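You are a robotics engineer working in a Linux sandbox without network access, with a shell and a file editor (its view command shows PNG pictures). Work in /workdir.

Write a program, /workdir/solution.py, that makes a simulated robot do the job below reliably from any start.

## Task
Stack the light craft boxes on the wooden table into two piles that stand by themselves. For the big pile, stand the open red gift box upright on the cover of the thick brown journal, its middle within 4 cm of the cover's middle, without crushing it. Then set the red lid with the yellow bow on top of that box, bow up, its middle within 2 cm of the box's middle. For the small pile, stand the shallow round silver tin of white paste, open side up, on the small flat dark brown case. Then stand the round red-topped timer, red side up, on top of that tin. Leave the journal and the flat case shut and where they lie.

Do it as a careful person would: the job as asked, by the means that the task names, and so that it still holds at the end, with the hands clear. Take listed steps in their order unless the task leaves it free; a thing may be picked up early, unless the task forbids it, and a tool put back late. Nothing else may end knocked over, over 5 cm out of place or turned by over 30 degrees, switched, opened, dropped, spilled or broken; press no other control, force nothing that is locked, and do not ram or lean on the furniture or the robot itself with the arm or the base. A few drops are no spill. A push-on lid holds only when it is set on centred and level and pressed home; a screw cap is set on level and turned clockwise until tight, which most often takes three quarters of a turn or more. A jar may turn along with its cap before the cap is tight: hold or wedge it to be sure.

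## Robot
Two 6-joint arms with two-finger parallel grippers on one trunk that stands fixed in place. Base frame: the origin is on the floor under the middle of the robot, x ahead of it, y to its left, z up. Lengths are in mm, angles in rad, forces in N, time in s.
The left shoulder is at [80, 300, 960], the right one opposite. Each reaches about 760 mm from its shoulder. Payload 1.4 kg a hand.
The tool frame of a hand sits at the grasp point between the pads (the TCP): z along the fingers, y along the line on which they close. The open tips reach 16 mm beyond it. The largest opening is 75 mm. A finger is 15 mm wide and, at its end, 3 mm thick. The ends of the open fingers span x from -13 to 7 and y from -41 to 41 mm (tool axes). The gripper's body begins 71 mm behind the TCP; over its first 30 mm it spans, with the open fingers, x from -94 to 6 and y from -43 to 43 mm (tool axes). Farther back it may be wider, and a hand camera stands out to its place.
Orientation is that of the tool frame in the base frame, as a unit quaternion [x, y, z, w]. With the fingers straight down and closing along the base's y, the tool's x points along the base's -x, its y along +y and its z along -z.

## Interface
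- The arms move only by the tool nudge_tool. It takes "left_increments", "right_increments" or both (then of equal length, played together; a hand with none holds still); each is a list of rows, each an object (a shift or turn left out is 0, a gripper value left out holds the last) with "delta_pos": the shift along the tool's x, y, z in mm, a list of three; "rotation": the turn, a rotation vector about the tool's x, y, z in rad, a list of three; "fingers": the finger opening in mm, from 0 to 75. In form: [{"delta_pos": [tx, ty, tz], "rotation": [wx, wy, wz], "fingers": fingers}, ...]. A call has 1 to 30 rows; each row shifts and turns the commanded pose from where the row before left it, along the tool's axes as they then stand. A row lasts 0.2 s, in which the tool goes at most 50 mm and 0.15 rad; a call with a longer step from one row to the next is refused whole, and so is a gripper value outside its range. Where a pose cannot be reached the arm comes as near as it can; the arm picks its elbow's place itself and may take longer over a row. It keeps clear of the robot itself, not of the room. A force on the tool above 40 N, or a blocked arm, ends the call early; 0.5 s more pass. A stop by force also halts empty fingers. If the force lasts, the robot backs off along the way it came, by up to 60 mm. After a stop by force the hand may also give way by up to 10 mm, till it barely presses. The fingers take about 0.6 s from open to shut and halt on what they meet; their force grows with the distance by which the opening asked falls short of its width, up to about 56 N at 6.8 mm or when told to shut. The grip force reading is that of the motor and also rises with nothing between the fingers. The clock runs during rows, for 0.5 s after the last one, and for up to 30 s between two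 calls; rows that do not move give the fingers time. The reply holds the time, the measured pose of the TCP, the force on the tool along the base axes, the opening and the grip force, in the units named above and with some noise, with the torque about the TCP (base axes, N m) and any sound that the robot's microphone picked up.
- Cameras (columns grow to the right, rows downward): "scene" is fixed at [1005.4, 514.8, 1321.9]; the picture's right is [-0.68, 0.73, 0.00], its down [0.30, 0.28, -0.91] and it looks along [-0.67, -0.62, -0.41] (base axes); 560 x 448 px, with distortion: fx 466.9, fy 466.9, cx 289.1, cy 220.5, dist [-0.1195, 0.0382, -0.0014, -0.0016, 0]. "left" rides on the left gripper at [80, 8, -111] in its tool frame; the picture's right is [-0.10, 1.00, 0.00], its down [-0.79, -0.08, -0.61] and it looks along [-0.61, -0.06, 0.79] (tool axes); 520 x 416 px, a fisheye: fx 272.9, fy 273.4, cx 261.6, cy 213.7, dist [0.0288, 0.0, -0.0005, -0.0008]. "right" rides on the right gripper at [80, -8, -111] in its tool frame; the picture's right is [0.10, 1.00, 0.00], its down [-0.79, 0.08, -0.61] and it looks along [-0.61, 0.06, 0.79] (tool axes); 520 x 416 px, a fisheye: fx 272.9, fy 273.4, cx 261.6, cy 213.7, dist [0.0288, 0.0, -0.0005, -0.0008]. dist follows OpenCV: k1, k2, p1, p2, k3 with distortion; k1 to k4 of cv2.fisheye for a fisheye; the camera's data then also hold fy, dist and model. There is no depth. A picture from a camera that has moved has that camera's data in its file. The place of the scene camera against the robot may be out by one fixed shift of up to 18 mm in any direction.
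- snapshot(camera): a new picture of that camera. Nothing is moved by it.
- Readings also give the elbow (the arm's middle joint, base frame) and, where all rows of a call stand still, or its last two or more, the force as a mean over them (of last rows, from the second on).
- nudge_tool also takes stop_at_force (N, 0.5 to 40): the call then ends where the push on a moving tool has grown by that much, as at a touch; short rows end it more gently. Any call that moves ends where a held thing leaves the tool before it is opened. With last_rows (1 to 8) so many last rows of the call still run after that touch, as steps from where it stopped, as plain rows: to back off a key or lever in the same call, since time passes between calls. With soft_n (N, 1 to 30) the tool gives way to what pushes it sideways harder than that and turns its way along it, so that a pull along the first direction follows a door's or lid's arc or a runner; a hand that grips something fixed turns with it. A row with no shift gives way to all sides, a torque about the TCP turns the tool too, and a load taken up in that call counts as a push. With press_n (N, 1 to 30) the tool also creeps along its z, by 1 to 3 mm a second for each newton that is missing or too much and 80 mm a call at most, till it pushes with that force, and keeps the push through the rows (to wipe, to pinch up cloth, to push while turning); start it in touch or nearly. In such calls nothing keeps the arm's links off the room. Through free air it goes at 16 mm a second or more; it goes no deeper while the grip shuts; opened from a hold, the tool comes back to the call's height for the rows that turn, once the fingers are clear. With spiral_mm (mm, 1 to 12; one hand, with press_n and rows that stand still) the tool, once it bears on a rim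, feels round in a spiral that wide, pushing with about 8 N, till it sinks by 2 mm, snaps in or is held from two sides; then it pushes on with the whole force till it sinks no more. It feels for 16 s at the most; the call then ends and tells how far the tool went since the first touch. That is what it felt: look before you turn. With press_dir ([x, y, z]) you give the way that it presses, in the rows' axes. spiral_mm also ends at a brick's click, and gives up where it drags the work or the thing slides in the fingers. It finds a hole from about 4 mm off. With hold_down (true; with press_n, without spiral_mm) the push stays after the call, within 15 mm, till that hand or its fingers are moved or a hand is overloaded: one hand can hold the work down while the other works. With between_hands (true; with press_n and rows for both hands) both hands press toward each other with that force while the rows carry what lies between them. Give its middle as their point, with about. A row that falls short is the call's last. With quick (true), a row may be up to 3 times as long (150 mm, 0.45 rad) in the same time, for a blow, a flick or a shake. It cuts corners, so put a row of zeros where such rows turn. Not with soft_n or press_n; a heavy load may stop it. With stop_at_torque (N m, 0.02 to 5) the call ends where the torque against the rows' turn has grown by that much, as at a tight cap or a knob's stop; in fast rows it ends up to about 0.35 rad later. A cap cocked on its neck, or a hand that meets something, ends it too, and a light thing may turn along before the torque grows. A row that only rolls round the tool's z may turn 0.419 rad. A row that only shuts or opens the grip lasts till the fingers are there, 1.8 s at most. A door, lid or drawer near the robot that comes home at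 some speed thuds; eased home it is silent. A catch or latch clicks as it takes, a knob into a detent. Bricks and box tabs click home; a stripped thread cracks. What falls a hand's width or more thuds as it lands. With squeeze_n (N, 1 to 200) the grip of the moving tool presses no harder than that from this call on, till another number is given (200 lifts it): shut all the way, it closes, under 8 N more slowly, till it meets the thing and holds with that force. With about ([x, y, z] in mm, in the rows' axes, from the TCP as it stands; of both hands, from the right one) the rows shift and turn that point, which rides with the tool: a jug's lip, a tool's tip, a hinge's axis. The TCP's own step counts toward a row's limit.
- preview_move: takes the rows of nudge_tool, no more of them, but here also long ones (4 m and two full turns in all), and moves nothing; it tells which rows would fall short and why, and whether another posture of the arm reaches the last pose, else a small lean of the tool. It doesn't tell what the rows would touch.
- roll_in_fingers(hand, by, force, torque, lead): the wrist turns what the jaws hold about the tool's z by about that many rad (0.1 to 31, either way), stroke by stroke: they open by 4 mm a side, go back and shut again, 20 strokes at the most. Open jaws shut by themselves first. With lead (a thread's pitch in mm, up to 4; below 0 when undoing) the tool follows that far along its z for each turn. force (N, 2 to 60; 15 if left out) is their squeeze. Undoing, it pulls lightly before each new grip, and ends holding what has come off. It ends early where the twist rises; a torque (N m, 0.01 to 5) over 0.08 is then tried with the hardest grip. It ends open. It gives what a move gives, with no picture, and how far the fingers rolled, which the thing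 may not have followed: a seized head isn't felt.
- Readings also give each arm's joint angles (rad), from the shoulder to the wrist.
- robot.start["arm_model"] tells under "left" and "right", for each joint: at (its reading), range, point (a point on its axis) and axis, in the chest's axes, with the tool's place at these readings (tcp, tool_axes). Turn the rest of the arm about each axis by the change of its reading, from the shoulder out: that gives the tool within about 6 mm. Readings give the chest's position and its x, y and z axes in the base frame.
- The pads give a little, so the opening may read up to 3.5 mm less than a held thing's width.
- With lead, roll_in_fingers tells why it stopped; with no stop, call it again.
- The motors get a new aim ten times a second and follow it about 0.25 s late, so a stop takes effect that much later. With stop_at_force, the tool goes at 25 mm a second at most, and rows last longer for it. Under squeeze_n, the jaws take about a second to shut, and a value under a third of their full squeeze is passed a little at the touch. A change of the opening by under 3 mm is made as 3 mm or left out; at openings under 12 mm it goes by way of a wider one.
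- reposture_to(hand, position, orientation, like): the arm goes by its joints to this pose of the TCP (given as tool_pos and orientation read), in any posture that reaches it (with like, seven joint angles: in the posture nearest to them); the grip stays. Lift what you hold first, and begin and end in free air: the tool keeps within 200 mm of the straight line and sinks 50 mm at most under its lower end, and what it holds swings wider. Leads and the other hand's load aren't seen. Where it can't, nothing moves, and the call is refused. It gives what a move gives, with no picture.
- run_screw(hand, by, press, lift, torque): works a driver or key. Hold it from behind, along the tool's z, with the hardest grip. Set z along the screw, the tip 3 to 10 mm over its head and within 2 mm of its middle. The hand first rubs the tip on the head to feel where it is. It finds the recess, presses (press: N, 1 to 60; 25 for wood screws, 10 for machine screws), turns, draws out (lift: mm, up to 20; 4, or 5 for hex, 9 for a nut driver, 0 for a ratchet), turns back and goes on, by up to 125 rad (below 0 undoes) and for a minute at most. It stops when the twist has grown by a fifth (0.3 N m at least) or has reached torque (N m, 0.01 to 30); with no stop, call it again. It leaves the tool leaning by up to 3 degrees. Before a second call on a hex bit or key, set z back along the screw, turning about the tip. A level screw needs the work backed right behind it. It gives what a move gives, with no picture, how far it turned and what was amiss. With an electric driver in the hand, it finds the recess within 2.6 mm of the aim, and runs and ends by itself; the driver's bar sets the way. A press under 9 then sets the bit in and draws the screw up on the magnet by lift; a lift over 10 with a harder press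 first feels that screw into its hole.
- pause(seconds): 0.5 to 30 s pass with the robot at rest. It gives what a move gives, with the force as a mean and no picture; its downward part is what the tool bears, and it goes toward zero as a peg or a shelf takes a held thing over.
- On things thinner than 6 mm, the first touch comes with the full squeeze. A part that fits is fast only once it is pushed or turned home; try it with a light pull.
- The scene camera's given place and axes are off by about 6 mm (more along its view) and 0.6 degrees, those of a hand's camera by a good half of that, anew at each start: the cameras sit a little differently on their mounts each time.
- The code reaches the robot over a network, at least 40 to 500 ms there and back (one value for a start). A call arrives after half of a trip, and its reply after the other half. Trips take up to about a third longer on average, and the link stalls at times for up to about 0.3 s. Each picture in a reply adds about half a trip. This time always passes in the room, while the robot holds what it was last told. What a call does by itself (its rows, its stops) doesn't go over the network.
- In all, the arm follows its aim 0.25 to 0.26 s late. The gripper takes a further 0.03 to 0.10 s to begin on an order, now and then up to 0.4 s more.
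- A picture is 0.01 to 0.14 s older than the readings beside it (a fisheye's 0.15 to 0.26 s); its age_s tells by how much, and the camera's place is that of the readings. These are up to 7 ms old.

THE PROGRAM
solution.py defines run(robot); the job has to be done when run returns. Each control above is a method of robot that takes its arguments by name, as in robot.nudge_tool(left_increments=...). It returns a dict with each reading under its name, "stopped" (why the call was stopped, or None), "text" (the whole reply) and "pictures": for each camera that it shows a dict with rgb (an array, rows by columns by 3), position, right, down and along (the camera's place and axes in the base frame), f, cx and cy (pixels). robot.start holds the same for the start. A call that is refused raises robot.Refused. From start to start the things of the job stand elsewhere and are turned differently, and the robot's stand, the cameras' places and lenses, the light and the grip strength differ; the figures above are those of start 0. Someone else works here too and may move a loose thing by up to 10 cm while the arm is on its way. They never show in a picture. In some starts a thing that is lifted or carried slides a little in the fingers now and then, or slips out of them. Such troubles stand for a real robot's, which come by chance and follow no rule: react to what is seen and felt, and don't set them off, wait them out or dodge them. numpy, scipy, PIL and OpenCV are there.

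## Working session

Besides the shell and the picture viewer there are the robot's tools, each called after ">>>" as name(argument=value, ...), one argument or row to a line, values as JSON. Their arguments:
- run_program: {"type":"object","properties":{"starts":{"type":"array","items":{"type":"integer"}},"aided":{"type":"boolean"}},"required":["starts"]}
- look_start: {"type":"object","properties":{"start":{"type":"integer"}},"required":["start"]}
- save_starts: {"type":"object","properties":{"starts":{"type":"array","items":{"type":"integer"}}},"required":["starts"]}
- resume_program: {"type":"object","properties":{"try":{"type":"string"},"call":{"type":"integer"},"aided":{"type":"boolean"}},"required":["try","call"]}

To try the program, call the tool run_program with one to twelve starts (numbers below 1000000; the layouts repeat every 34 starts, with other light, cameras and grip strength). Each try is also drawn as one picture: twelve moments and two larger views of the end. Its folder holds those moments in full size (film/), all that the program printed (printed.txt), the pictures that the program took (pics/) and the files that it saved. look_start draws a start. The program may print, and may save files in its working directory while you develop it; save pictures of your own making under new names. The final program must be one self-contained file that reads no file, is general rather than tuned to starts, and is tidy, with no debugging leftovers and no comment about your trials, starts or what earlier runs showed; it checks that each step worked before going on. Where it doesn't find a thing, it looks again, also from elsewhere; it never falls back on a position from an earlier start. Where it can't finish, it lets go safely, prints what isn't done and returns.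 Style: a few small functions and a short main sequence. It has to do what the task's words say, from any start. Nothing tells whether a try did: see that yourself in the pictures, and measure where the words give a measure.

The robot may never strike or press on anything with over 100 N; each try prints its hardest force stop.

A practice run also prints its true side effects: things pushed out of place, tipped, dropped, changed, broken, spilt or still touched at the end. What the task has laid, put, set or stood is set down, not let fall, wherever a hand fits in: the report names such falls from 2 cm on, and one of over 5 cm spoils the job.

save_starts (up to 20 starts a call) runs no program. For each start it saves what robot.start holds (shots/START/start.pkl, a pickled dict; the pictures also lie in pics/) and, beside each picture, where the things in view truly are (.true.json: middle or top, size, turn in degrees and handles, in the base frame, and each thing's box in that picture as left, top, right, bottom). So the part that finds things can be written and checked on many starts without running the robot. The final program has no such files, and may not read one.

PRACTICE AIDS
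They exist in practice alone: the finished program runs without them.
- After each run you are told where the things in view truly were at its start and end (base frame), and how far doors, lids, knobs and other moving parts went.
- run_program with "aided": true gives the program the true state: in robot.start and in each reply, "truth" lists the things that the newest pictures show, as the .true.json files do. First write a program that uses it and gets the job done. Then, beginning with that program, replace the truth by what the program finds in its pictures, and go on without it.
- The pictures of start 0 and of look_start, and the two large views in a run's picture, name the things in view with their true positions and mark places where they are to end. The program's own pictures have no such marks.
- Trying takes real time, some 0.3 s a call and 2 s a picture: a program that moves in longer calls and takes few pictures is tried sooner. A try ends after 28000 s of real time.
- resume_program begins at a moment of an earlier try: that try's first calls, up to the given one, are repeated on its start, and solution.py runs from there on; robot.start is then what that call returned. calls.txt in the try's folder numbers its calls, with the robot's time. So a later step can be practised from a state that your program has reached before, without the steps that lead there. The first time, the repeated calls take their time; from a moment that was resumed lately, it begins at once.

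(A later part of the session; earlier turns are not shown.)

```bash
cd /workdir; sed -n 1,480p dev/core.py
```

```text
"""Stack the craft boxes into two piles.

The right hand builds the big pile and the left hand the small one. Each finds the things by
fitting their outlines to its own camera's pictures, which also shows how far its joint
readings are off.

Lengths are in mm; headings, tilts and symmetries are in degrees, other angles in rad.
Poses are 4 x 4 matrices in the base frame. A thing's origin is the middle of its foot.
"""
from collections import namedtuple
from contextlib import suppress
from itertools import product

import cv2
import numpy as np
from numpy.linalg import inv, norm
from scipy.linalg import block_diag
from scipy.spatial.transform import Rotation

TABLE = 800.0
UP = np.array([0.0, 0.0, 1.0])


class Trouble(Exception):
    """A step did not work."""


# ---------------------------------------------------------------- geometry

def pose(shift=(0, 0, 0), turn=(0, 0, 0)):
    result = np.eye(4)
    result[:3, :3] = Rotation.from_rotvec(turn).as_matrix()
    result[:3, 3] = shift
    return result


def level_pose(point, heading):
    return pose(point, UP * np.radians(heading))


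def tool_pose(point, heading, tilt):
    """Fingers that lean from straight down by `tilt` toward `heading` and close level."""
    return level_pose(point, heading) @ pose(turn=(0, np.radians(180 - tilt), 0))


def apply(frame, points):
    return points @ frame[:3, :3].T + frame[:3, 3]


def raised(frame, height):
    return pose(UP * height) @ frame


def around(frame):
    return [pose((x, y, 0)) @ frame for x, y in product((0, 16, -16), repeat=2)]


def turn_between(a, b):
    return Rotation.from_matrix(a[:3, :3].T @ b[:3, :3]).as_rotvec()


def blend(a, b, share):
    result = a @ pose(turn=turn_between(a, b) * share)
    result[:3, 3] += (b[:3, 3] - a[:3, 3]) * share
    return result


def heading_of(frame):
    return np.degrees(np.arctan2(frame[1, 0], frame[0, 0]))


def wrap(angle, period=360):
    return (angle + period / 2) % period - period / 2


def apart(a, b):
    return norm((a - b)[:2, 3])


def travel(a, b):
    """The length of a move, with a turn counted as an arc of 250 mm radius."""
    return max(norm((b - a)[:3, 3]), 250 * norm(turn_between(a, b)))


# ---------------------------------------------------------------- the arm's links

UPPER_ARM, FOREARM, CROOK = 264.0, 252.3, 0.2405
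LOWEST = np.array([-2.5, -1.5, 0.0, -1.49, -1.49, -1.98])
HIGHEST = np.array([2.5, 2.0, 2.97, 1.49, 1.49, 1.98])


def arm_base(side):
    return np.array([60.0, 300.0 * side, 960.0])


def joints(tool, side):
    """The six joint angles for a tool pose, and by how much the arm could stretch further."""
    x, y, z = tool[:3, :3].T
    wrist = tool[:3, 3] - 166.1 * z - 44.1 * x - arm_base(side)
    swing = np.arctan2(wrist[1], wrist[0])
    out, left = pose(turn=UP * swing)[:3, :2].T
    pitch = np.arctan2(z @ out, z[2]) % (2 * np.pi)
    r, h = wrist @ out - 20 - 74.1 * np.sin(pitch), wrist[2] - 74.1 * np.cos(pitch)
    bend = np.arccos(np.clip((r * r + h * h - UPPER_ARM ** 2 - FOREARM ** 2) / (2 * UPPER_ARM * FOREARM), -1, 1))
    shoulder = np.arctan2(r, h) - np.arctan2(FOREARM * np.sin(bend), UPPER_ARM + FOREARM * np.cos(bend))
    hinge = np.cos(pitch) * out - np.sin(pitch) * UP
    angles = [swing, shoulder, bend + CROOK, pitch - shoulder - bend - CROOK,
              np.arcsin(z @ left), np.arctan2(-y @ hinge, x @ hinge)]
    return np.array(angles), UPPER_ARM + FOREARM - np.hypot(r, h)


def forward(angles, side):
    swing, shoulder, elbow, wrist, yaw, roll = angles
    return (pose(arm_base(side), UP * swing) @ pose((20, 0, 0), (0, shoulder, 0))
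            @ pose(UP * UPPER_ARM, (0, elbow - CROOK, 0)) @ pose(UP * FOREARM, (0, wrist + CROOK, 0))
            @ pose(UP * 74.1, (-yaw, 0, 0)) @ pose(turn=UP * roll) @ pose((44.1, 0, 166.1)))


def corrected(tool, error, side):
    """The pose that errors of the six joints and a sag make of `tool`."""
    angles = joints(tool, side)[0]
    return raised(forward(angles + error[:6], side) @ inv(forward(angles, side)) @ tool, error[6])


# ---------------------------------------------------------------- shapes

# `size` and `corner` give a thing's bounds, `top` the height at which the next one rests on it and
# `period` its symmetry (0: round). edges(eye) lists the lines along which a colour cue steps as seen
# from `eye`, and `patches` are the (points, cue) by which it is searched for.
Shape = namedtuple("Shape", "name size corner top period edges patches")
# A `faint` line counts for little where it does not show.
Line = namedtuple("Line", "points along cue faint", defaults=[False])


def oblong(length, width, z, corner=0.0, centre=(0, 0)):
    arcs = np.linspace(0, np.pi / 2, 2 + int(corner / 3)) if corner else [0]
    return np.array([(centre[0] + sx * (length / 2 - corner + corner * np.cos(a)),
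                      centre[1] + sy * (width / 2 - corner + corner * np.sin(a)), z)
                     for sx in (1, -1) for sy in (1, -1) for a in arcs])


def block(length, width, height, corner=0.0):
    return np.vstack([oblong(length, width, z, corner) for z in (0, height)])


def ring(diameter, z):
    return oblong(diameter, diameter, z, diameter / 2)


def outline(points, eye, step=3.0):
    """Points along the outline of a convex set as seen from `eye`, and its clockwise direction."""
    ahead = points.mean(0) - eye
    across = np.cross(ahead, (0.3, 0.5, 0.1))
    axes = np.array([across, np.cross(ahead, across), ahead])
    seen = (points - eye) @ (axes / norm(axes, axis=1)[:, None]).T
    flat = seen[:, :2] / np.maximum(seen[:, 2:], 1)
    hull = cv2.convexHull(flat.astype(np.float32), returnPoints=False)[:, 0]
    corners, sights = points[hull], seen[hull] / norm(seen[hull], axis=1)[:, None]
    sides = np.roll(corners, -1, 0) - corners
    lengths = norm(np.roll(sights, -1, 0) - sights, axis=1) * norm(ahead) + 1e-9
    ends = np.cumsum(lengths)
    way = np.arange(step / 2, ends[-1], step)
    k = np.searchsorted(ends, way)
    share = 1 - (ends[k] - way) / lengths[k]
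    return corners[k] + sides[k] * share[:, None], sides[k] / norm(sides[k], axis=1)[:, None]


def edge(points, eye, cue, keep=None, faint=False):
    """The outline of a convex set, or that part of it for which keep(x, y, z) holds."""
    points, along = outline(points, eye)
    kept = keep(*points.T) if keep else slice(None)
    return Line(points[kept], along[kept], cue, faint)


BOX_BODY, BOX_MOUTH = block(130, 130, 97), oblong(126.5, 126.5, 97)
LID_BODY = np.vstack([oblong(s, s, z, c) for s, z, c in [(139, 0, 5), (139, 25.7, 5), (136, 29.3, 3.5), (129, 30.8, 0)]])
RIBBON = oblong(18.8, 139, 30.4)
LABEL, SPINE = oblong(80.5, 55.5, 37, centre=(12, 25)), oblong(26, 200, 37, centre=(-60.8, 0))
CASE_BODY = block(109.5, 71.5, 15.5)
TIN_RIM, TIMER_BAND = ring(71.8, 24), ring(62, 35.7)
TIMER_CAP = np.vstack([ring(61, 50.2), ring(61, 51.6), ring(56.6, 57), ring(46, 59.3)])


def box_edges(eye):
    """Seen from low down, the grey inside stands against the grey room, so only the near rim counts."""
    walls = edge(BOX_BODY, eye, "red", lambda x, y, z: ((z < 96) | (eye[2] < 101)) & (np.minimum(abs(x), abs(y)) > 12))
    if eye[2] < 101:
        return [walls]

    def near_rim(x, y, z):
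        return np.where(abs(x) > abs(y), eye[0] * np.sign(x), eye[1] * np.sign(y)) > 70

    return [walls, edge(BOX_MOUTH, eye, "pale", near_rim if eye[2] - 97 < 0.45 * norm(eye[:2]) else None)]


def lid_edges(eye, lowest=-1):
    """Seen from close by and low down, the glossy top may be lost in glare."""
    close = norm(eye) < 230
    lines = [edge(LID_BODY, eye, "red", lambda x, y, z: (abs(x) > 12) & (z > lowest) & (z < 25)),
             edge(LID_BODY, eye, "red", lambda x, y, z: (abs(x) > 12) & (z >= 25), close)]
    if eye[2] - 30 > 0.2 * norm(eye):
        lines.append(edge(RIBBON, eye, "not red", lambda x, y, z: abs(abs(y) - 44) < 20, close))
    return lines


def journal_edges(eye):
    """The spine's outer edge may stand against something just as pale."""
    return [edge(LABEL, eye, "light"), edge(SPINE, eye, "white", lambda x, y, z: x > -50),
            edge(SPINE, eye, "white", lambda x, y, z: x <= -50, faint=True)]


def case_edges(eye):
    """The glossy top is no darker than wood in shadow, but it is greyer."""
    return [edge(CASE_BODY, eye, "drab")]


def near_side(eye):
    return lambda x, y, z: x * eye[0] + y * eye[1] > 0


def tin_edges(eye):
    """The rim hides the paste's near edge. Its far edge lies lower, and in shadow under the hand."""
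    paste = np.where(near_side(eye)(*TIN_RIM.T)[:, None], TIN_RIM, TIN_RIM * (0.967, 0.967, 0.83))
    return [edge(paste, eye, "white", near_side(eye) if norm(eye) < 160 else None)]


def timer_edges(eye):
    """Seen from low down, the cap's top mirrors the room."""
    cap = edge(TIMER_CAP, eye, "red", (lambda x, y, z: z < 57) if eye[2] - 60 < 0.25 * norm(eye) else None)
    return [cap, edge(TIMER_BAND, eye, "white", near_side(eye))]


BOX = Shape("box", (130, 130, 97), 0, 71, 90, box_edges, [(BOX_MOUTH, "not red"), (BOX_MOUTH, "pale")])
LID = Shape("lid", (139, 139, 31), 5, 31, 180, lid_edges, [(LID_BODY, "red"), (RIBBON, "not red")])
JOURNAL = Shape("journal", (150, 200, 37), 0, 37, 360, journal_edges, [(LABEL, "light"), (SPINE, "white")])
CASE = Shape("case", (110, 72, 15), 0, 15, 180, case_edges, [(CASE_BODY, "dark")])
TIN = Shape("tin", (72, 72, 24), 36, 21, 0, tin_edges, [(ring(70, 22), "white"), (ring(70, 22), "pale")])
TIMER = Shape("timer", (62, 62, 60), 31, 60, 0, timer_edges, [(ring(62, 54), "red")])
SHAPES = [LID, BOX, TIMER, TIN, JOURNAL, CASE]
LID_ON_BOX = LID._replace(edges=lambda eye: lid_edges(eye, lowest=1))  # its lower edge is red on red

# One finger, from its gripping face outward: its hull, and the straight edges that its camera sees.
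FINGER = np.array([(9, 0, 17), (9, 3, 17), (-5, 0, 17), (-15, 0, 4), (9, 21, -48),
                   (9, 21, -62), (9, 0, -62), (-58, 0, -62), (-58, 21, -62)], float)
FINGER_EDGES = np.array([[(-45.4, 0, -43.0), (-18.3, 0, -1.6)], [(8.6, 1.7, 11.1), (8.6, 5.0, -7.4)],
                         [(8.9, 6.9, -16.5), (9.0, 18.2, -43.9)]])
PALM = np.array(list(product((-94, 9), (-55, 55), (-56, -125))), float)
# Points on the open fingers, the palm and the camera, which have to clear the things.
HAND_POINTS = np.vstack([np.linspace((x, 41 * s, 16), (x_back, 60 * s, -56), 7)
                         for s in (1, -1) for x, x_back in [(8, 8), (-6, -55)]]
                        + [PALM, list(product((65, 95), (-26, 0, 26), (-108, -135)))])


def distance_to(shape, place, points):
    """How near the points come to a thing."""
    half = np.array(shape.size) / 2
    beyond = abs(apply(inv(place), points) - UP * half[2]) - half
    beside = norm(np.maximum(beyond[:, :2] + shape.corner, 0), axis=1) - shape.corner
    return np.hypot(np.maximum(beside, 0), np.maximum(beyond[:, 2], 0)).min()


# ---------------------------------------------------------------- pictures

class Picture:
    """A fisheye picture with its colour cues and a mask of what is hidden."""

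    def __init__(self, data):
        self.data = data
        self.colour = cv2.GaussianBlur(data["rgb"].astype(np.float32), (0, 0), 0.7)
        r, g, b = np.moveaxis(self.colour + 8, 2, 0)
        grey = (r + g + b) / 3
        red = (r - 2 * g + b) / grey
        self.cues = {"red": red, "not red": -red, "light": np.log(grey), "dark": -np.log(grey),
                     "white": np.log(b), "pale": np.log(b / r), "drab": np.log(b / r ** 2)}
        rows, columns = np.indices(grey.shape)
        self.hidden = (np.hypot(columns - data["cx"], rows - data["cy"]) > 1.05 * data["f"]).astype(np.uint8)

    def pixels(self, points):
        d, k = self.data, self.data["dist"]
        radius = norm(points[..., :2], axis=-1, keepdims=True) + 1e-9
        angle = np.arctan2(radius, points[..., 2:])
        bent = angle * np.polyval([k[3], k[2], k[1], k[0], 1], np.minimum(angle, 1.4) ** 2)
        return points[..., :2] / radius * bent * (d["f"], d["fy"]) + (d["cx"], d["cy"])

    def hide(self, points, frame):
        """Mask the pixels that a convex set covers; `frame` is its pose in the camera."""
        mask = np.zeros_like(self.hidden)
        rim = self.pixels(apply(frame, outline(points, inv(frame)[:3, 3])[0]))
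        cv2.fillPoly(mask, [rim.round().astype(np.int32)], 1)
        self.hidden |= cv2.dilate(mask, np.ones((7, 7), np.uint8))

    @staticmethod
    def sample(image, pixels):
        return cv2.remap(image, pixels.astype(np.float32), None, cv2.INTER_LINEAR, borderMode=cv2.BORDER_REPLICATE)

    def shows(self, pixels):
        return cv2.remap(self.hidden, pixels.astype(np.float32), None, cv2.INTER_NEAREST, borderValue=1) == 0

    def find_edges(self, frame, line, reach):
        """Look across a line for the step in its cue: pixels, normals, found, and how much each point counts."""
        points, along, cue, faint = line
        centre = self.pixels(apply(frame, points))
        normal = (self.pixels(apply(frame, points + along / 2)) - centre)[:, ::-1] * (1, -1)
        normal /= norm(normal, axis=1, keepdims=True) + 1e-9
        offsets = np.arange(-reach - 2, reach + 2.1, 0.5)
        across = centre[:, None] + normal[:, None] * offsets[:, None]
        value, shown = self.sample(self.cues[cue], across), self.shows(across)
        drop = ((value[:, :-4] - value[:, 4:]) * shown[:, 2:-2])[:, 2:-2]
        best = (drop * np.exp(-0.5 * (offsets[4:-4] / reach) ** 2)).argmax(1)
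        rows = np.arange(len(best))
        colours = self.sample(self.colour, across)[rows[:, None], best[:, None] + np.arange(9)]
        change = colours[:, -1] - colours[:, 0]
        share = np.einsum("nkc,nc->nk", colours - colours[:, :1], change) / (norm(change, axis=1)[:, None] ** 2 + 1e-6)
        offset = offsets[best + 4] + np.clip(2.25 - share.sum(1) / 2, -1.5, 1.5)
        in_view = shown[:, len(offsets) // 2]
        found = in_view & (drop[rows, best] > 0.1)
        return centre + normal * offset[:, None], normal, found, np.maximum(found, in_view * (0.3 if faint else 1))


# `match` is the share of the lines in view that lies on an edge, `seen` the share that is in view.
Fit = namedtuple("Fit", "values doubt match seen")
GOOD, FAIR, POOR = 0.9, 0.8, 0.72


def fit(picture, edges, place, doubt, reaches=(14, 10, 7, 5, 3, 2, 2)):
    """Find the values, zero within the covariance `doubt`, for which the pose place(values) in
    the camera lays edges(eye) on the picture's edges. One more value takes up the blur's swelling."""
    values, prior = np.zeros(len(doubt) + 1), inv(block_diag(doubt, spread(0.5)))
    for reach in reaches:
        frame = place(values[:-1])
        parts = [(line.points, *picture.find_edges(frame, line, reach))
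                 for line in edges(inv(frame)[:3, 3]) if len(line.points)]
        points, pixels, normals, found, counts = (np.concatenate(column) for column in zip(*parts))

        def misses(v):
            return np.sum((picture.pixels(apply(place(v[:-1]), points)) - pixels) * normals, axis=1) + v[-1]

        miss = misses(values)
        slope = np.array([(misses(values + step) - miss) / 1e-4 for step in np.eye(len(values)) * 1e-4]).T
        change = np.zeros(len(values))
        for _ in range(6):
            weight = found * 0.5 / (reach * (1 + (4 * (miss + slope @ change) / reach) ** 2))
            doubt = inv(slope.T * weight @ slope + prior)
            change = -doubt @ (slope.T * weight @ miss + prior @ values)
        values = values + change
    pixels_per_mm = picture.data["f"] / norm(apply(frame, points), axis=1)
    on_edge = found & (abs(misses(values)) < np.maximum(1.2, 1.3 * pixels_per_mm))
    return Fit(values[:-1], doubt[:-1, :-1], on_edge.sum() / max(counts.sum(), 1), counts.mean())


def spread(*deviations):
    return np.diag(np.square(deviations))


def candidates(picture, camera, shape, level, centre, radius, count=10):
    """The likeliest poses of a thing at height `level` within a circle, from the contrast round its patches."""
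    cell, margin = 4.0, 34
    xs, ys = np.arange(140, 1020, cell), np.arange(-680, 680, cell)
    grid = np.stack([*np.meshgrid(xs, ys, indexing="ij"), np.zeros((len(xs), len(ys)))], -1)
    headings = np.arange(0, shape.period or 1, 6)
    scores = np.zeros((len(headings), len(xs) - 2 * margin, len(ys) - 2 * margin), np.float32)

    def from_above(cue, z):
        pixels = picture.pixels(apply(inv(camera), grid + UP * (level + z)))
        flat = picture.sample(cv2.GaussianBlur(picture.cues[cue], (0, 0), 1.2), pixels)
        return np.where(picture.shows(pixels), flat, np.nan)

    def shifted(flat, point):
        i, j = np.rint(point[:2] / cell).astype(int)
        return flat[margin + i:i - margin, margin + j:j - margin]

    for points, cue in shape.patches:
        inside = from_above(cue, points[:, 2].max())
        outside = np.minimum(inside, from_above(cue, points[:, 2].min()))
        rim, along = outline(points, points.mean(0) + UP * 5000, 14.0)
        outward = np.cross(UP, along) * 8
        for score, heading in zip(scores, headings):
            turn = level_pose(0, heading)
            for inner, outer in zip(apply(turn, rim - outward), apply(turn, rim + outward)):
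                step = np.clip(shifted(inside, inner) - shifted(outside, outer), -0.35, 0.35)
                score += np.where(np.isnan(step), 0, step)
    scores[:, shifted(norm((grid - centre)[..., :2], axis=-1), np.zeros(2)) > radius] = -np.inf
    for _ in range(count):
        k, i, j = np.unravel_index(scores.argmax(), scores.shape)
        yield level_pose((xs[i + margin], ys[j + margin], level), headings[k])
        alike = abs(wrap(headings - headings[k], shape.period or 1)) < 40
        scores[alike, max(i - 8, 0):i + 9, max(j - 8, 0):j + 9] = -np.inf


# ---------------------------------------------------------------- a hand

# `slope` tells how the place's x and y would change with the arm's errors, then taken to be `error`.
Sighting = namedtuple("Sighting", "place slope error")


class Hand:
    """One arm with its camera. Its readings are corrected by what the camera sees."""

    def __init__(self, robot, name):
        self.robot, self.name, self.side = robot, name, 1 if name == "left" else -1
        self.reply = robot.start
        self.command = self.reading
        self.error, self.doubt = np.zeros(7), spread(0.001, 0.03, 0.03, 0.03, 0.03, 0.03, 4)
        self.load, self.load_pose = None, None
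        self.known = {}
        self.mount = self.find_mount(robot.start["pictures"][name])

    def find_mount(self, data):
        """The camera's pose in the tool's frame, set right by the outline of the open fingers."""
        given = np.eye(4)
        given[:3] = np.c_[data["right"], data["down"], data["along"], data["position"]]
        given = inv(self.reading) @ given
        given = pose(given[:3, 3], turn_between(np.eye(4), given))
        lines = [Line(np.linspace(a, b, 16), np.tile((b - a) / norm(b - a) * side, (16, 1)), "dark")
                 for side in (1, -1) for a, b in (FINGER_EDGES + (0, self.opening / 2, 0)) * (1, side, 1)]

        def place(v):
            return inv(pose(v[:3]) @ given @ pose(turn=v[3:]))

        result = fit(Picture(data), lambda eye: lines, place, spread(4, 4, 4, 0.003, 0.003, 0.003),
                     (20, 16, 12, 8, 5, 3, 2, 2))
        return inv(place(result.values)) if result.match > 0.6 else given

    @property
    def reading(self):
        return pose(self.reply[self.name + "_tool_pos"],
                    Rotation.from_quat(self.reply[self.name + "_orientation"]).as_rotvec())

    @property
    def opening(self):
        return self.reply[self.name + "_grip_width"]

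    @property
    def tool(self):
        return corrected(self.reading, self.error, self.side)

    def as_read(self, tool):
        return corrected(tool, -self.error, self.side)

    def bearing(self, place):
        x, y, _ = place[:3, 3] - arm_base(self.side)
        return np.degrees(np.arctan2(y, x))

    def reaches(self, *tools, spare=2):
        for tool in tools:
            angles, slack = joints(self.as_read(tool), self.side)
            if slack < spare or np.any(angles < LOWEST) or np.any(angles > HIGHEST):
                return False
        return True

    def send(self, rows, **options):
        for first in range(0, len(rows), 30):
            self.reply = self.robot.nudge_tool(**{self.name + "_increments": rows[first:first + 30]}, **options)
            if self.reply["stopped"] or "out of reach" in self.reply["text"]:
                self.command = self.reading
                if "left the tool" in self.reply["text"]:
                    self.load = None
                    raise Trouble(f"the {self.name} hand has lost its load")
                raise Trouble(f"the {self.name} arm stopped short: {self.reply['stopped'] or 'out of reach'}")

    def steer(self, commands, stride):
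        """Take the commanded pose along straight lines, as far as the joints allow, about `stride` mm
        a row. Near full stretch, where the elbow would have to race, the rows are shorter."""
        rows, last = [], joints(self.command, self.side)[0]
        for start, goal in zip([self.command, *commands], commands):
            for share in np.linspace(0, 1, int(travel(start, goal) / 3) + 2)[1:]:
                angles = np.clip(joints(blend(start, goal, share), self.side)[0], LOWEST, HIGHEST)
                after = forward(angles, self.side)
                if share == 1 or max(travel(self.command, after), 250 * abs(angles - last).max()) > stride:
                    rows.append({"delta_pos": (inv(self.command) @ after)[:3, 3].tolist(),
                                 "rotation": turn_between(self.command, after).tolist()})
                    self.command, last = after, angles
        self.send(rows)

    def move(self, *tools, stride=25.0):
        self.steer([self.as_read(tool) for tool in tools], stride)

    def glide(self, *tools):
        """Move on slowly, keeping what the command makes up for friction."""
        lead = self.command @ inv(self.reading)
```

```bash
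cd /workdir; sed -n 480,1000p dev/core.py
```

```text
        lead = self.command @ inv(self.reading)
        self.steer([lead @ self.as_read(tool) for tool in tools], 8)

    def home_in(self, tool, within=(1.0, 1.0, 2.0)):
        """Make up for the joints' friction until the tool is at `tool`."""
        for _ in range(6):
            miss, turn = (tool - self.tool)[:3, 3], turn_between(self.tool, tool)
            if np.all(abs(miss) < within) and norm(turn) < 0.015:
                return
            miss[2] *= abs(miss[2]) > within[2] / 2
            self.steer([pose(miss * 0.8) @ self.command @ pose(turn=turn * 0.6)], 8)
            if norm((self.command - self.reading)[:3, 3]) > 28:
                self.steer([self.reading], 8)
                raise Trouble(f"something is in the {self.name} hand's way")

    def lower(self, tool):
        """Sink until the load rests, which it should with the tool at `tool`; gives the height that is left."""
        still = 0
        while True:
            miss, before = (tool - self.tool)[:3, 3], self.reading[2, 3]
            if miss[2] > 5 or still >= 2 and (miss[2] > -4 or before - self.command[2, 3] > 18):
                return -miss[2]
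            self.steer([pose((*miss[:2] * (0 if still else 0.4), -3.5)) @ self.command], 8)
            still = still + 1 if before - self.reading[2, 3] < 0.8 else 0

    def grip(self, opening, squeeze=200):
        self.send([{"fingers": opening}], squeeze_n=squeeze)

    def look(self):
        """Let the soft arm come to rest and take a picture, with the hand masked."""
        self.reply = self.robot.pause(seconds=1.5)
        picture = Picture(self.robot.snapshot(camera=self.name)["pictures"][self.name])
        picture.hide(PALM, inv(self.mount))
        for side in (1, -1):
            picture.hide((FINGER + (0, self.opening / 2, 0)) * (1, side, 1), inv(self.mount))
        self.doubt = self.doubt + spread(0, 0.002, 0.002, 0.003, 0.003, 0.003, 1)
        return picture

    def match(self, picture, shape, guess, loose=False):
        """Fit a thing near `guess` along with the arm's errors; a loose fit also frees its height and lean."""
        reading, rise, lean = self.reading, 15 if loose else 0.3, 0.15 if loose else 0.002
        if shape is LID and guess[2, 3] > TABLE + 60:
            shape = LID_ON_BOX

        def thing(v):
            return pose(v[:3]) @ guess @ pose(turn=v[3:6])

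        def place(v):
            return inv(corrected(reading, self.error + v[6:], self.side) @ self.mount) @ thing(v)

        doubt = block_diag(spread(20, 20, rise, lean, lean, 0.2 if shape.period else 1e-4), self.doubt)
        result = fit(picture, shape.edges, place, doubt)
        return thing(result.values), result

    def locate(self, picture, shape, guesses, least, seen=0.4, loose=False):
        """Note the pose of a thing near the best of the guesses; tells whether it is there."""
        matches = [self.match(picture, shape, guess, loose) for guess in guesses]
        matches = [(place, result) for place, result in matches if result.match > least and result.seen > seen
                   and result.values[6:] @ inv(self.doubt) @ result.values[6:] < 30]
        if not matches:
            return False
        place, result = max(matches, key=lambda pair: pair[1].match * pair[1].seen ** 0.3)
        self.error, self.doubt = self.error + result.values[6:], result.doubt[6:, 6:]
        sighting = Sighting(place, result.doubt[:2, 6:] @ inv(self.doubt), self.error)
        if shape.name in self.known and not loose:
            self.reconcile(shape, sighting)
        self.known[shape.name] = sighting
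        return True

    def reconcile(self, shape, sighting):
        """If a thing has not been moved, the gap between two sightings of it tells of the arm's errors."""
        earlier = self.known[shape.name]
        gap, slope = (self.where(shape) - sighting.place)[:3, 3], sighting.slope - earlier.slope
        weight = inv(slope @ self.doubt @ slope.T + spread(3, 3))
        if earlier.slope.any() and abs(gap[2]) < 2 and gap[:2] @ weight @ gap[:2] < 10:
            gain = self.doubt @ slope.T @ weight
            self.error, self.doubt = self.error + gain @ gap[:2], self.doubt - gain @ slope @ self.doubt

    def where(self, shape):
        place, slope, error = self.known[shape.name]
        return pose((*slope @ (self.error - error), 0)) @ place

    def expect(self, shape, place):
        self.known[shape.name] = Sighting(place, np.zeros((2, 7)), self.error)

    def search(self, picture, shape, levels, least, loose=False):
        """Locate a thing anywhere within reach at one of the levels."""
        camera, radius = self.tool @ self.mount, 720 if shape.name in ("case", "tin", "timer") else 860
        guesses = [guess for level in levels
                   for guess in candidates(picture, camera, shape, level, arm_base(self.side), radius)]
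        return self.locate(picture, shape, guesses, least, loose=loose)

    def locate_again(self, picture, shape, levels=(), seen=0.4):
        """Locate a thing where it was, near there or anywhere at one of the levels; a poor match comes last."""
        near = around(self.where(shape))
        return self.locate(picture, shape, near[:1], GOOD, seen) or any(
            self.locate(picture, shape, near, least, seen) or self.search(picture, shape, levels, least)
            for least in (GOOD, POOR))

    def check_load(self, picture):
        """Measure how the load sits in the fingers, where it may have slid or swung, and mask it in the picture."""
        def measure(guess, doubt):
            def held(v):
                return pose(v[:3], v[3:]) @ guess

            result = fit(picture, self.load.edges, lambda v: inv(self.mount) @ held(v), doubt)
            return result.match * (result.seen > 0.1), held(result.values)

        fits = [measure(self.load_pose, spread(3, 1, 3, 0.02, 0.04, 0.02))]
        if fits[0][0] < FAIR:
            fits += [measure(pose(-self.tool[2, :3] * slide, (0, swing, 0)) @ self.load_pose, spread(5, 1, 5, 0.04, 0.1, 0.04))
                     for slide, swing in product((0, 6, 12), (0, -0.13, 0.13, -0.26, 0.26))]
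        match, load_pose = max(fits, key=lambda pair: pair[0])
        if match < 0.6:
            raise Trouble(f"the {self.load.name} does not sit right in the fingers")
        self.load_pose = load_pose
        self.mask(picture, self.load, self.tool @ load_pose)

    def mask(self, picture, shape, place):
        picture.hide(block(*shape.size, shape.corner), inv(self.tool @ self.mount) @ place)

    def holding(self, place):
        """The tool's pose that brings the load to `place`."""
        return place @ inv(self.load_pose)


# ---------------------------------------------------------------- finding things

def overview(hand):
    return tool_pose((300, 215 * hand.side, 1100), -8 * hand.side, 25)


def viewpoint(hand, point, distance=260, aside=0):
    """A pose from which the camera looks down at a point, past the fingertips and as steeply as it can."""
    heading = hand.bearing(pose(point)) + aside
    for further, tilt in product((0, 60, 120, 200), (15, 25, 35, 45, 55)):
        eye = point - (distance + further) * tool_pose(0, heading, tilt + 18)[:3, 2]
        tool = tool_pose(eye, heading, tilt) @ pose(-hand.mount[:3, 3])
        if hand.reaches(tool, spare=15):
            return tool
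    return overview(hand)


def survey(hand, base):
    """Note the loose things and the base of the hand's pile, as far as they are in sight of the overview."""
    picture = hand.look()
    for shape in (LID, BOX, TIMER, TIN, base):
        if hand.search(picture, shape, [TABLE], FAIR):
            hand.mask(picture, shape, hand.where(shape))


def seek(hand, shape, levels):
    """Look over the table from one viewpoint after another for a thing at one of the levels."""
    spots = [(470, 150), (450, 330), (680, 130), (450, -30)]
    for tool in [overview(hand)] + [viewpoint(hand, np.array([x, y * hand.side, TABLE]), 340) for x, y in spots]:
        hand.move(tool)
        picture = hand.look()
        if any(hand.search(picture, shape, levels, POOR, loose) for loose in (False, True)):
            return
    raise Trouble(f"the {shape.name} is not to be found")


def find(hand, shape, levels=(TABLE,)):
    """Take a close look at a thing; if it is not where it was, seek it and look from another side."""
    for distance, aside in [(260, 0), (290, 20), (290, -20), (340, 0)]:
        if shape.name not in hand.known:
            seek(hand, shape, levels)
        guess = hand.where(shape)
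        hand.move(viewpoint(hand, guess[:3, 3] + UP * shape.size[2] * 0.7, distance, aside))
        picture = hand.look()
        if not (hand.locate_again(picture, shape, levels) or hand.locate(picture, shape, around(guess), POOR, loose=True)):
            del hand.known[shape.name]
        elif apart(hand.where(shape), guess) < 50:
            return
    raise Trouble(f"the {shape.name} cannot be made out")


# ---------------------------------------------------------------- planning a move

def bow_hold(behind, tilt):
    """Across the bow's near loop, which is turned a little against the lid."""
    return level_pose(0, 8) @ tool_pose((-behind, 0, 49), 0, tilt)


# `holds` are poses of the tool on the thing, those that reach farthest last. `way_in` are steps
# (back, up) from there by which the open fingers come in. `closing` are openings on the way to the
# squeeze, which spare a thin wall the full force of the first touch. `widths` bound a good hold.
Grip = namedtuple("Grip", "holds way_in closing squeeze widths lift")
GRIPS = {
    "box": Grip([tool_pose((-15, 64, 89), 0, tilt) for tilt in (50, 55, 60, 64, 68, 72)],
                [(60, 55), (0, 30), (0, 0)], (14, 3.2), 12, (1.8, 6), 115),
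    "lid": Grip([bow_hold(26, 60), bow_hold(34, 63)], [(30, 55), (0, 25), (0, 0)], (29,), 15, (13, 21), 60),
    "tin": Grip([tool_pose((-4, 0, 26), 0, tilt) for tilt in (30, 38, 46)],
                [(35, 45), (35, 0)], (), 16, (66, 74), 75),
    "timer": Grip([tool_pose((-4, 0, 28), 0, tilt) for tilt in (30, 38, 46)],
                  [(35, 60), (35, 0)], (), 18, (56, 65), 75),
}


def way_in(shape, place, hold):
    return [place @ pose((-back, 0, up)) @ hold for back, up in GRIPS[shape.name].way_in]


def lid_way(box):
    """The lid comes down a slant, on which no joint turns back, with its near left corner lowest, till
    its skirt lies against the walls there. The last two poses swing it level and take it home."""
    slant = [(slide, 8 - slide, 1) for slide in (-40, -20, -11, -5, 0, 4)]
    return [box @ pose((slide, -slide, 97 + rise), np.radians((-7.5, -7.5, 0)) * lean)
            for slide, rise, lean in slant + [(5, -12, 0.2), (4, -26, 0)]]


def way_down(shape, base):
    """The last poses of a thing that is put on `base`, the pose of what is to bear it."""
    if shape is LID:
        return lid_way(base)
    top = {"box": JOURNAL, "tin": CASE, "timer": TIN}[shape.name].top
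    return [raised(base, top + 22 if shape is BOX else top + 42), raised(base, top)]


def turned(hand, place, period):
    """The poses that look the same as `place`, those first that face away from the arm."""
    options = [place @ level_pose(0, heading) for heading in range(0, 360, period or 15)]
    return sorted(options, key=lambda option: abs(wrap(heading_of(option) - hand.bearing(place))))


def roomiest(hand, options, tools_for, ignore, spare=2):
    """Of the poses whose tools the arm reaches, an early one that keeps the hand clear of other things, or None."""
    others = [shape for shape in SHAPES if shape.name in hand.known.keys() - ignore]
    best, best_score = None, -np.inf
    for rank, option in enumerate(options):
        tools = tools_for(option)
        points = np.vstack([apply(tool, HAND_POINTS) for tool in tools])
        room = min([20] + [distance_to(shape, hand.where(shape), points) for shape in others])
        if room > 3 and room - rank > best_score and hand.reaches(*tools, spare=spare):
            best, best_score = option, room - rank
    return best


def plan_pick(hand, shape, hold):
    def tools_for(place):
        return way_in(shape, place, hold) + [place @ hold, raised(place @ hold, GRIPS[shape.name].lift)]

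    return roomiest(hand, turned(hand, hand.where(shape), shape.period), tools_for, {shape.name})


def box_spot(hand, journal):
    """Where the box goes: as near the cover's middle as the hand can later bring the lid."""
    middle = level_pose(journal[:3, 3], hand.bearing(journal))
    for back in range(5, 31):
        spot = middle @ level_pose((-back, 0, 0), -8)
        box = raised(spot, JOURNAL.top) @ pose((6, 0, 0))
        if hand.reaches(*(lid @ GRIPS["lid"].holds[-1] for lid in lid_way(box)), spare=max(30 - back, 2)):
            break
    return spot


def plan_put(hand, shape, base, hold, spare=2):
    place = hand.where(base)
    if shape is BOX:
        options = [box_spot(hand, place)]
    else:
        options = turned(hand, place, base.period if shape is LID else 0)

    def tools_for(spot):
        return [step @ hold for step in way_down(shape, spot)]

    return roomiest(hand, options, tools_for, {shape.name, base.name}, spare)


def plan(hand, shape, base):
    """A hold that serves at both ends, and the thing's pose as it is taken; None if there is none."""
    picks = [(hold, plan_pick(hand, shape, hold)) for hold in GRIPS[shape.name].holds]
    for spare, (hold, place) in product((25, 18, 10, 2), picks):
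        if place is not None and plan_put(hand, shape, base, hold, spare) is not None:
            return hold, place
    return None


# ---------------------------------------------------------------- taking and putting

def pick_up(hand, shape, place, hold):
    """Come in with a look on the way and one at the end, grip gently and lift; gives where the thing stood."""
    grip = GRIPS[shape.name]
    turn = inv(hand.where(shape)) @ place
    hover = way_in(shape, place, hold)[0]
    hand.move(raised(hover, max(hand.tool[2, 3] - hover[2, 3] - 40, 0) / 2), hover)
    for last in (False, True):
        if not hand.locate_again(hand.look(), shape, seen=0.15) or apart(hand.where(shape), place) > 20:
            raise Trouble(f"the {shape.name} is no longer where it was")
        place = hand.where(shape) @ turn
        if not last:
            hand.move(*way_in(shape, place, hold)[1:], stride=12)
        hand.home_in(way_in(shape, place, hold)[-1], (1, 1, 2) if last else (2, 2, 2.5))
    if grip.way_in[-1] != (0, 0):
        hand.glide(place @ hold)
        hand.home_in(place @ hold, (1.5, 1.5, 2))
    for opening in grip.closing:
        hand.grip(opening)
    hand.grip(0, grip.squeeze)
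    hand.expect(shape, place)
    if not grip.widths[0] < hand.opening < grip.widths[1]:
        raise Trouble(f"the fingers missed the {shape.name}")
    hand.load, hand.load_pose = shape, inv(hand.tool) @ place
    hand.move(raised(hand.tool, 25), stride=8)
    return place


def set_down(hand, place):
    """Lower the load till it rests at `place`, let go and draw the fingers back."""
    hand.lower(hand.holding(place))
    hand.expect(hand.load, place)
    let_go(hand)


def let_go(hand):
    hand.load = None
    hand.grip(min(hand.opening + 40, 75))
    hand.move(raised(hand.tool @ pose(UP * -45), 25), stride=10)
    hand.grip(75)


def sight(hand, base, seen=0.4):
    """Check the load, and look past it at the thing that is to bear it; tells whether that has stayed put."""
    picture, guess = hand.look(), hand.where(base)
    hand.check_load(picture)
    if not hand.locate_again(picture, base, [guess[2, 3]], seen):
        raise Trouble(f"the {base.name} is no longer where it was")
    return apart(hand.where(base), guess) < 20


def aim(hand, base):
    spot = plan_put(hand, hand.load, base, inv(hand.load_pose))
    if spot is None:
        raise Trouble(f"the hand cannot bring the {hand.load.name} to the {base.name}")
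    return way_down(hand.load, spot)


def put_box(hand, journal):
    """The box hides half of the picture, so the journal is sighted from its right."""
    place = hand.where(journal)
    hand.move(level_pose(place[:3, 3], hand.bearing(place)) @ tool_pose((-230, -70, 225), -22, 48))
    sight(hand, journal)
    above, goal = aim(hand, journal)
    hand.move(hand.holding(goal @ pose((-150, 0, 75))), hand.holding(above), stride=18)
    hand.check_load(hand.look())
    hand.home_in(hand.holding(above), (2, 2, 6))
    set_down(hand, goal)


def put_lid(hand, box):
    far = aim(hand, box)[0]
    lid = hand.tool @ hand.load_pose
    hand.move(hand.holding(level_pose((*lid[:2, 3], far[2, 3]), hand.bearing(lid))), stride=18)
    for _ in range(5):
        far, near = aim(hand, box)[:2]
        hand.move(hand.holding(far), hand.holding(near), stride=18)
        sight(hand, box, seen=0.08)
        far, near, *slant, sunk, goal = aim(hand, box)
        if apart(hand.tool @ hand.load_pose, near) < 12:
            for step in slant + [sunk]:
                hand.glide(hand.holding(step))
            if hand.lower(hand.holding(goal)) < 8:
                hand.expect(LID, goal)
                return let_go(hand)
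        hand.move(raised(hand.tool, far[2, 3] - (hand.tool @ hand.load_pose)[2, 3]), stride=8)
    raise Trouble("the lid does not go onto the box")


def put_round(hand, base):
    for _ in range(3):
        above = hand.holding(aim(hand, base)[0])
        hand.move(raised(above, max(hand.tool[2, 3] - above[2, 3], 0)), above, stride=18)
        if sight(hand, base):
            break
    goal = aim(hand, base)[-1]
    hand.move(hand.holding(raised(goal, 14)), stride=12)
    hand.check_load(hand.look())
    hand.home_in(hand.holding(raised(goal, 14)), (1, 1, 5))
    set_down(hand, goal)


def turn_lid(hand):
    """Turn the lid a quarter turn where it lies, so that its bow points away from the arm."""
    for tilt in (25, 35, 45):
        hold = bow_hold(0, tilt)
        place = plan_pick(hand, LID, hold)
        if place is None:
            continue
        turn = level_pose(0, -90 * np.sign(wrap(heading_of(place) + 8 - hand.bearing(place))))
        if hand.reaches(place @ turn @ hold, raised(place @ turn @ hold, 70)):
            place = pick_up(hand, LID, place, hold)
            hand.move(*(hand.holding(raised(step, 45)) for step in (place, place @ turn)), stride=15)
            hand.check_load(hand.look())
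            hand.move(hand.holding(raised(place @ turn, 14)), stride=12)
            hand.home_in(hand.holding(raised(place @ turn, 14)), (2, 2, 5))
            return set_down(hand, place @ turn)
    raise Trouble("the hand cannot take the lid by its bow")


def carry(hand, shape, base):
    """Take a thing and put it on its base; if that fails with the thing still in hand, put it back."""
    if (chosen := plan(hand, shape, base)) is None:
        if shape is not LID:
            raise Trouble(f"the hand cannot bring the {shape.name} to the {base.name}")
        return turn_lid(hand)
    hold, place = chosen
    place = pick_up(hand, shape, place, hold)
    lifted = raised(place @ hold, max(TABLE + GRIPS[shape.name].lift - place[2, 3], 40))
    try:
        hand.move(lifted, stride=18)
        {"box": put_box, "lid": put_lid}.get(shape.name, put_round)(hand, base)
    except Trouble:
        if hand.load and hand.opening > GRIPS[shape.name].widths[0]:
            hand.move(raised(hand.tool, 25), lifted, hand.holding(raised(place, 20)), stride=15)
            set_down(hand, place)
        raise


# ---------------------------------------------------------------- the job

def stands_on(hand, shape, base):
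    place, under = hand.where(shape), hand.where(base)
    near = {"box": 36, "lid": 12, "tin": 16, "timer": 9}[shape.name]
    return apart(place, under) < near and abs((place - under)[2, 3] - base.top) < 7 and place[2, 2] > 0.993


def stack(hand, pile):
    """Put the last thing of a pile on the one before, and try again till a look shows it there."""
    *lower, shape = pile
    for attempt in range(7):
        try:
            if not lower:
                find(hand, shape)
                return True
            base = lower[-1]
            find(hand, shape, (TABLE, hand.where(base)[2, 3] + base.top))
            if stands_on(hand, shape, base):
                return True
            uncovered = apart(hand.where(shape), hand.where(base)) > shape.size[0]
            if attempt == 6 or attempt > 0 and uncovered and not stack(hand, lower):
                return False
            carry(hand, shape, base)
        except Trouble as trouble:
            print(f"Trying again: {trouble}.")
            with suppress(Trouble):
                let_go(hand)
    return False


def withdraw(hand):
    with suppress(Trouble):
        hand.move(raised(hand.tool, max(970 - hand.tool[2, 3], 0)), overview(hand))


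def run(robot):
    right, left = Hand(robot, "right"), Hand(robot, "left")
    withdraw(right)
    withdraw(left)
    for hand, pile in [(right, (JOURNAL, BOX, LID)), (left, (CASE, TIN, TIMER))]:
        survey(hand, pile[0])
        for height in (1, 2, 3):
            if not stack(hand, pile[:height]):
                print("Not done: the pile of " + ", ".join(shape.name for shape in pile) + " is unfinished.")
                break
        withdraw(hand)
```

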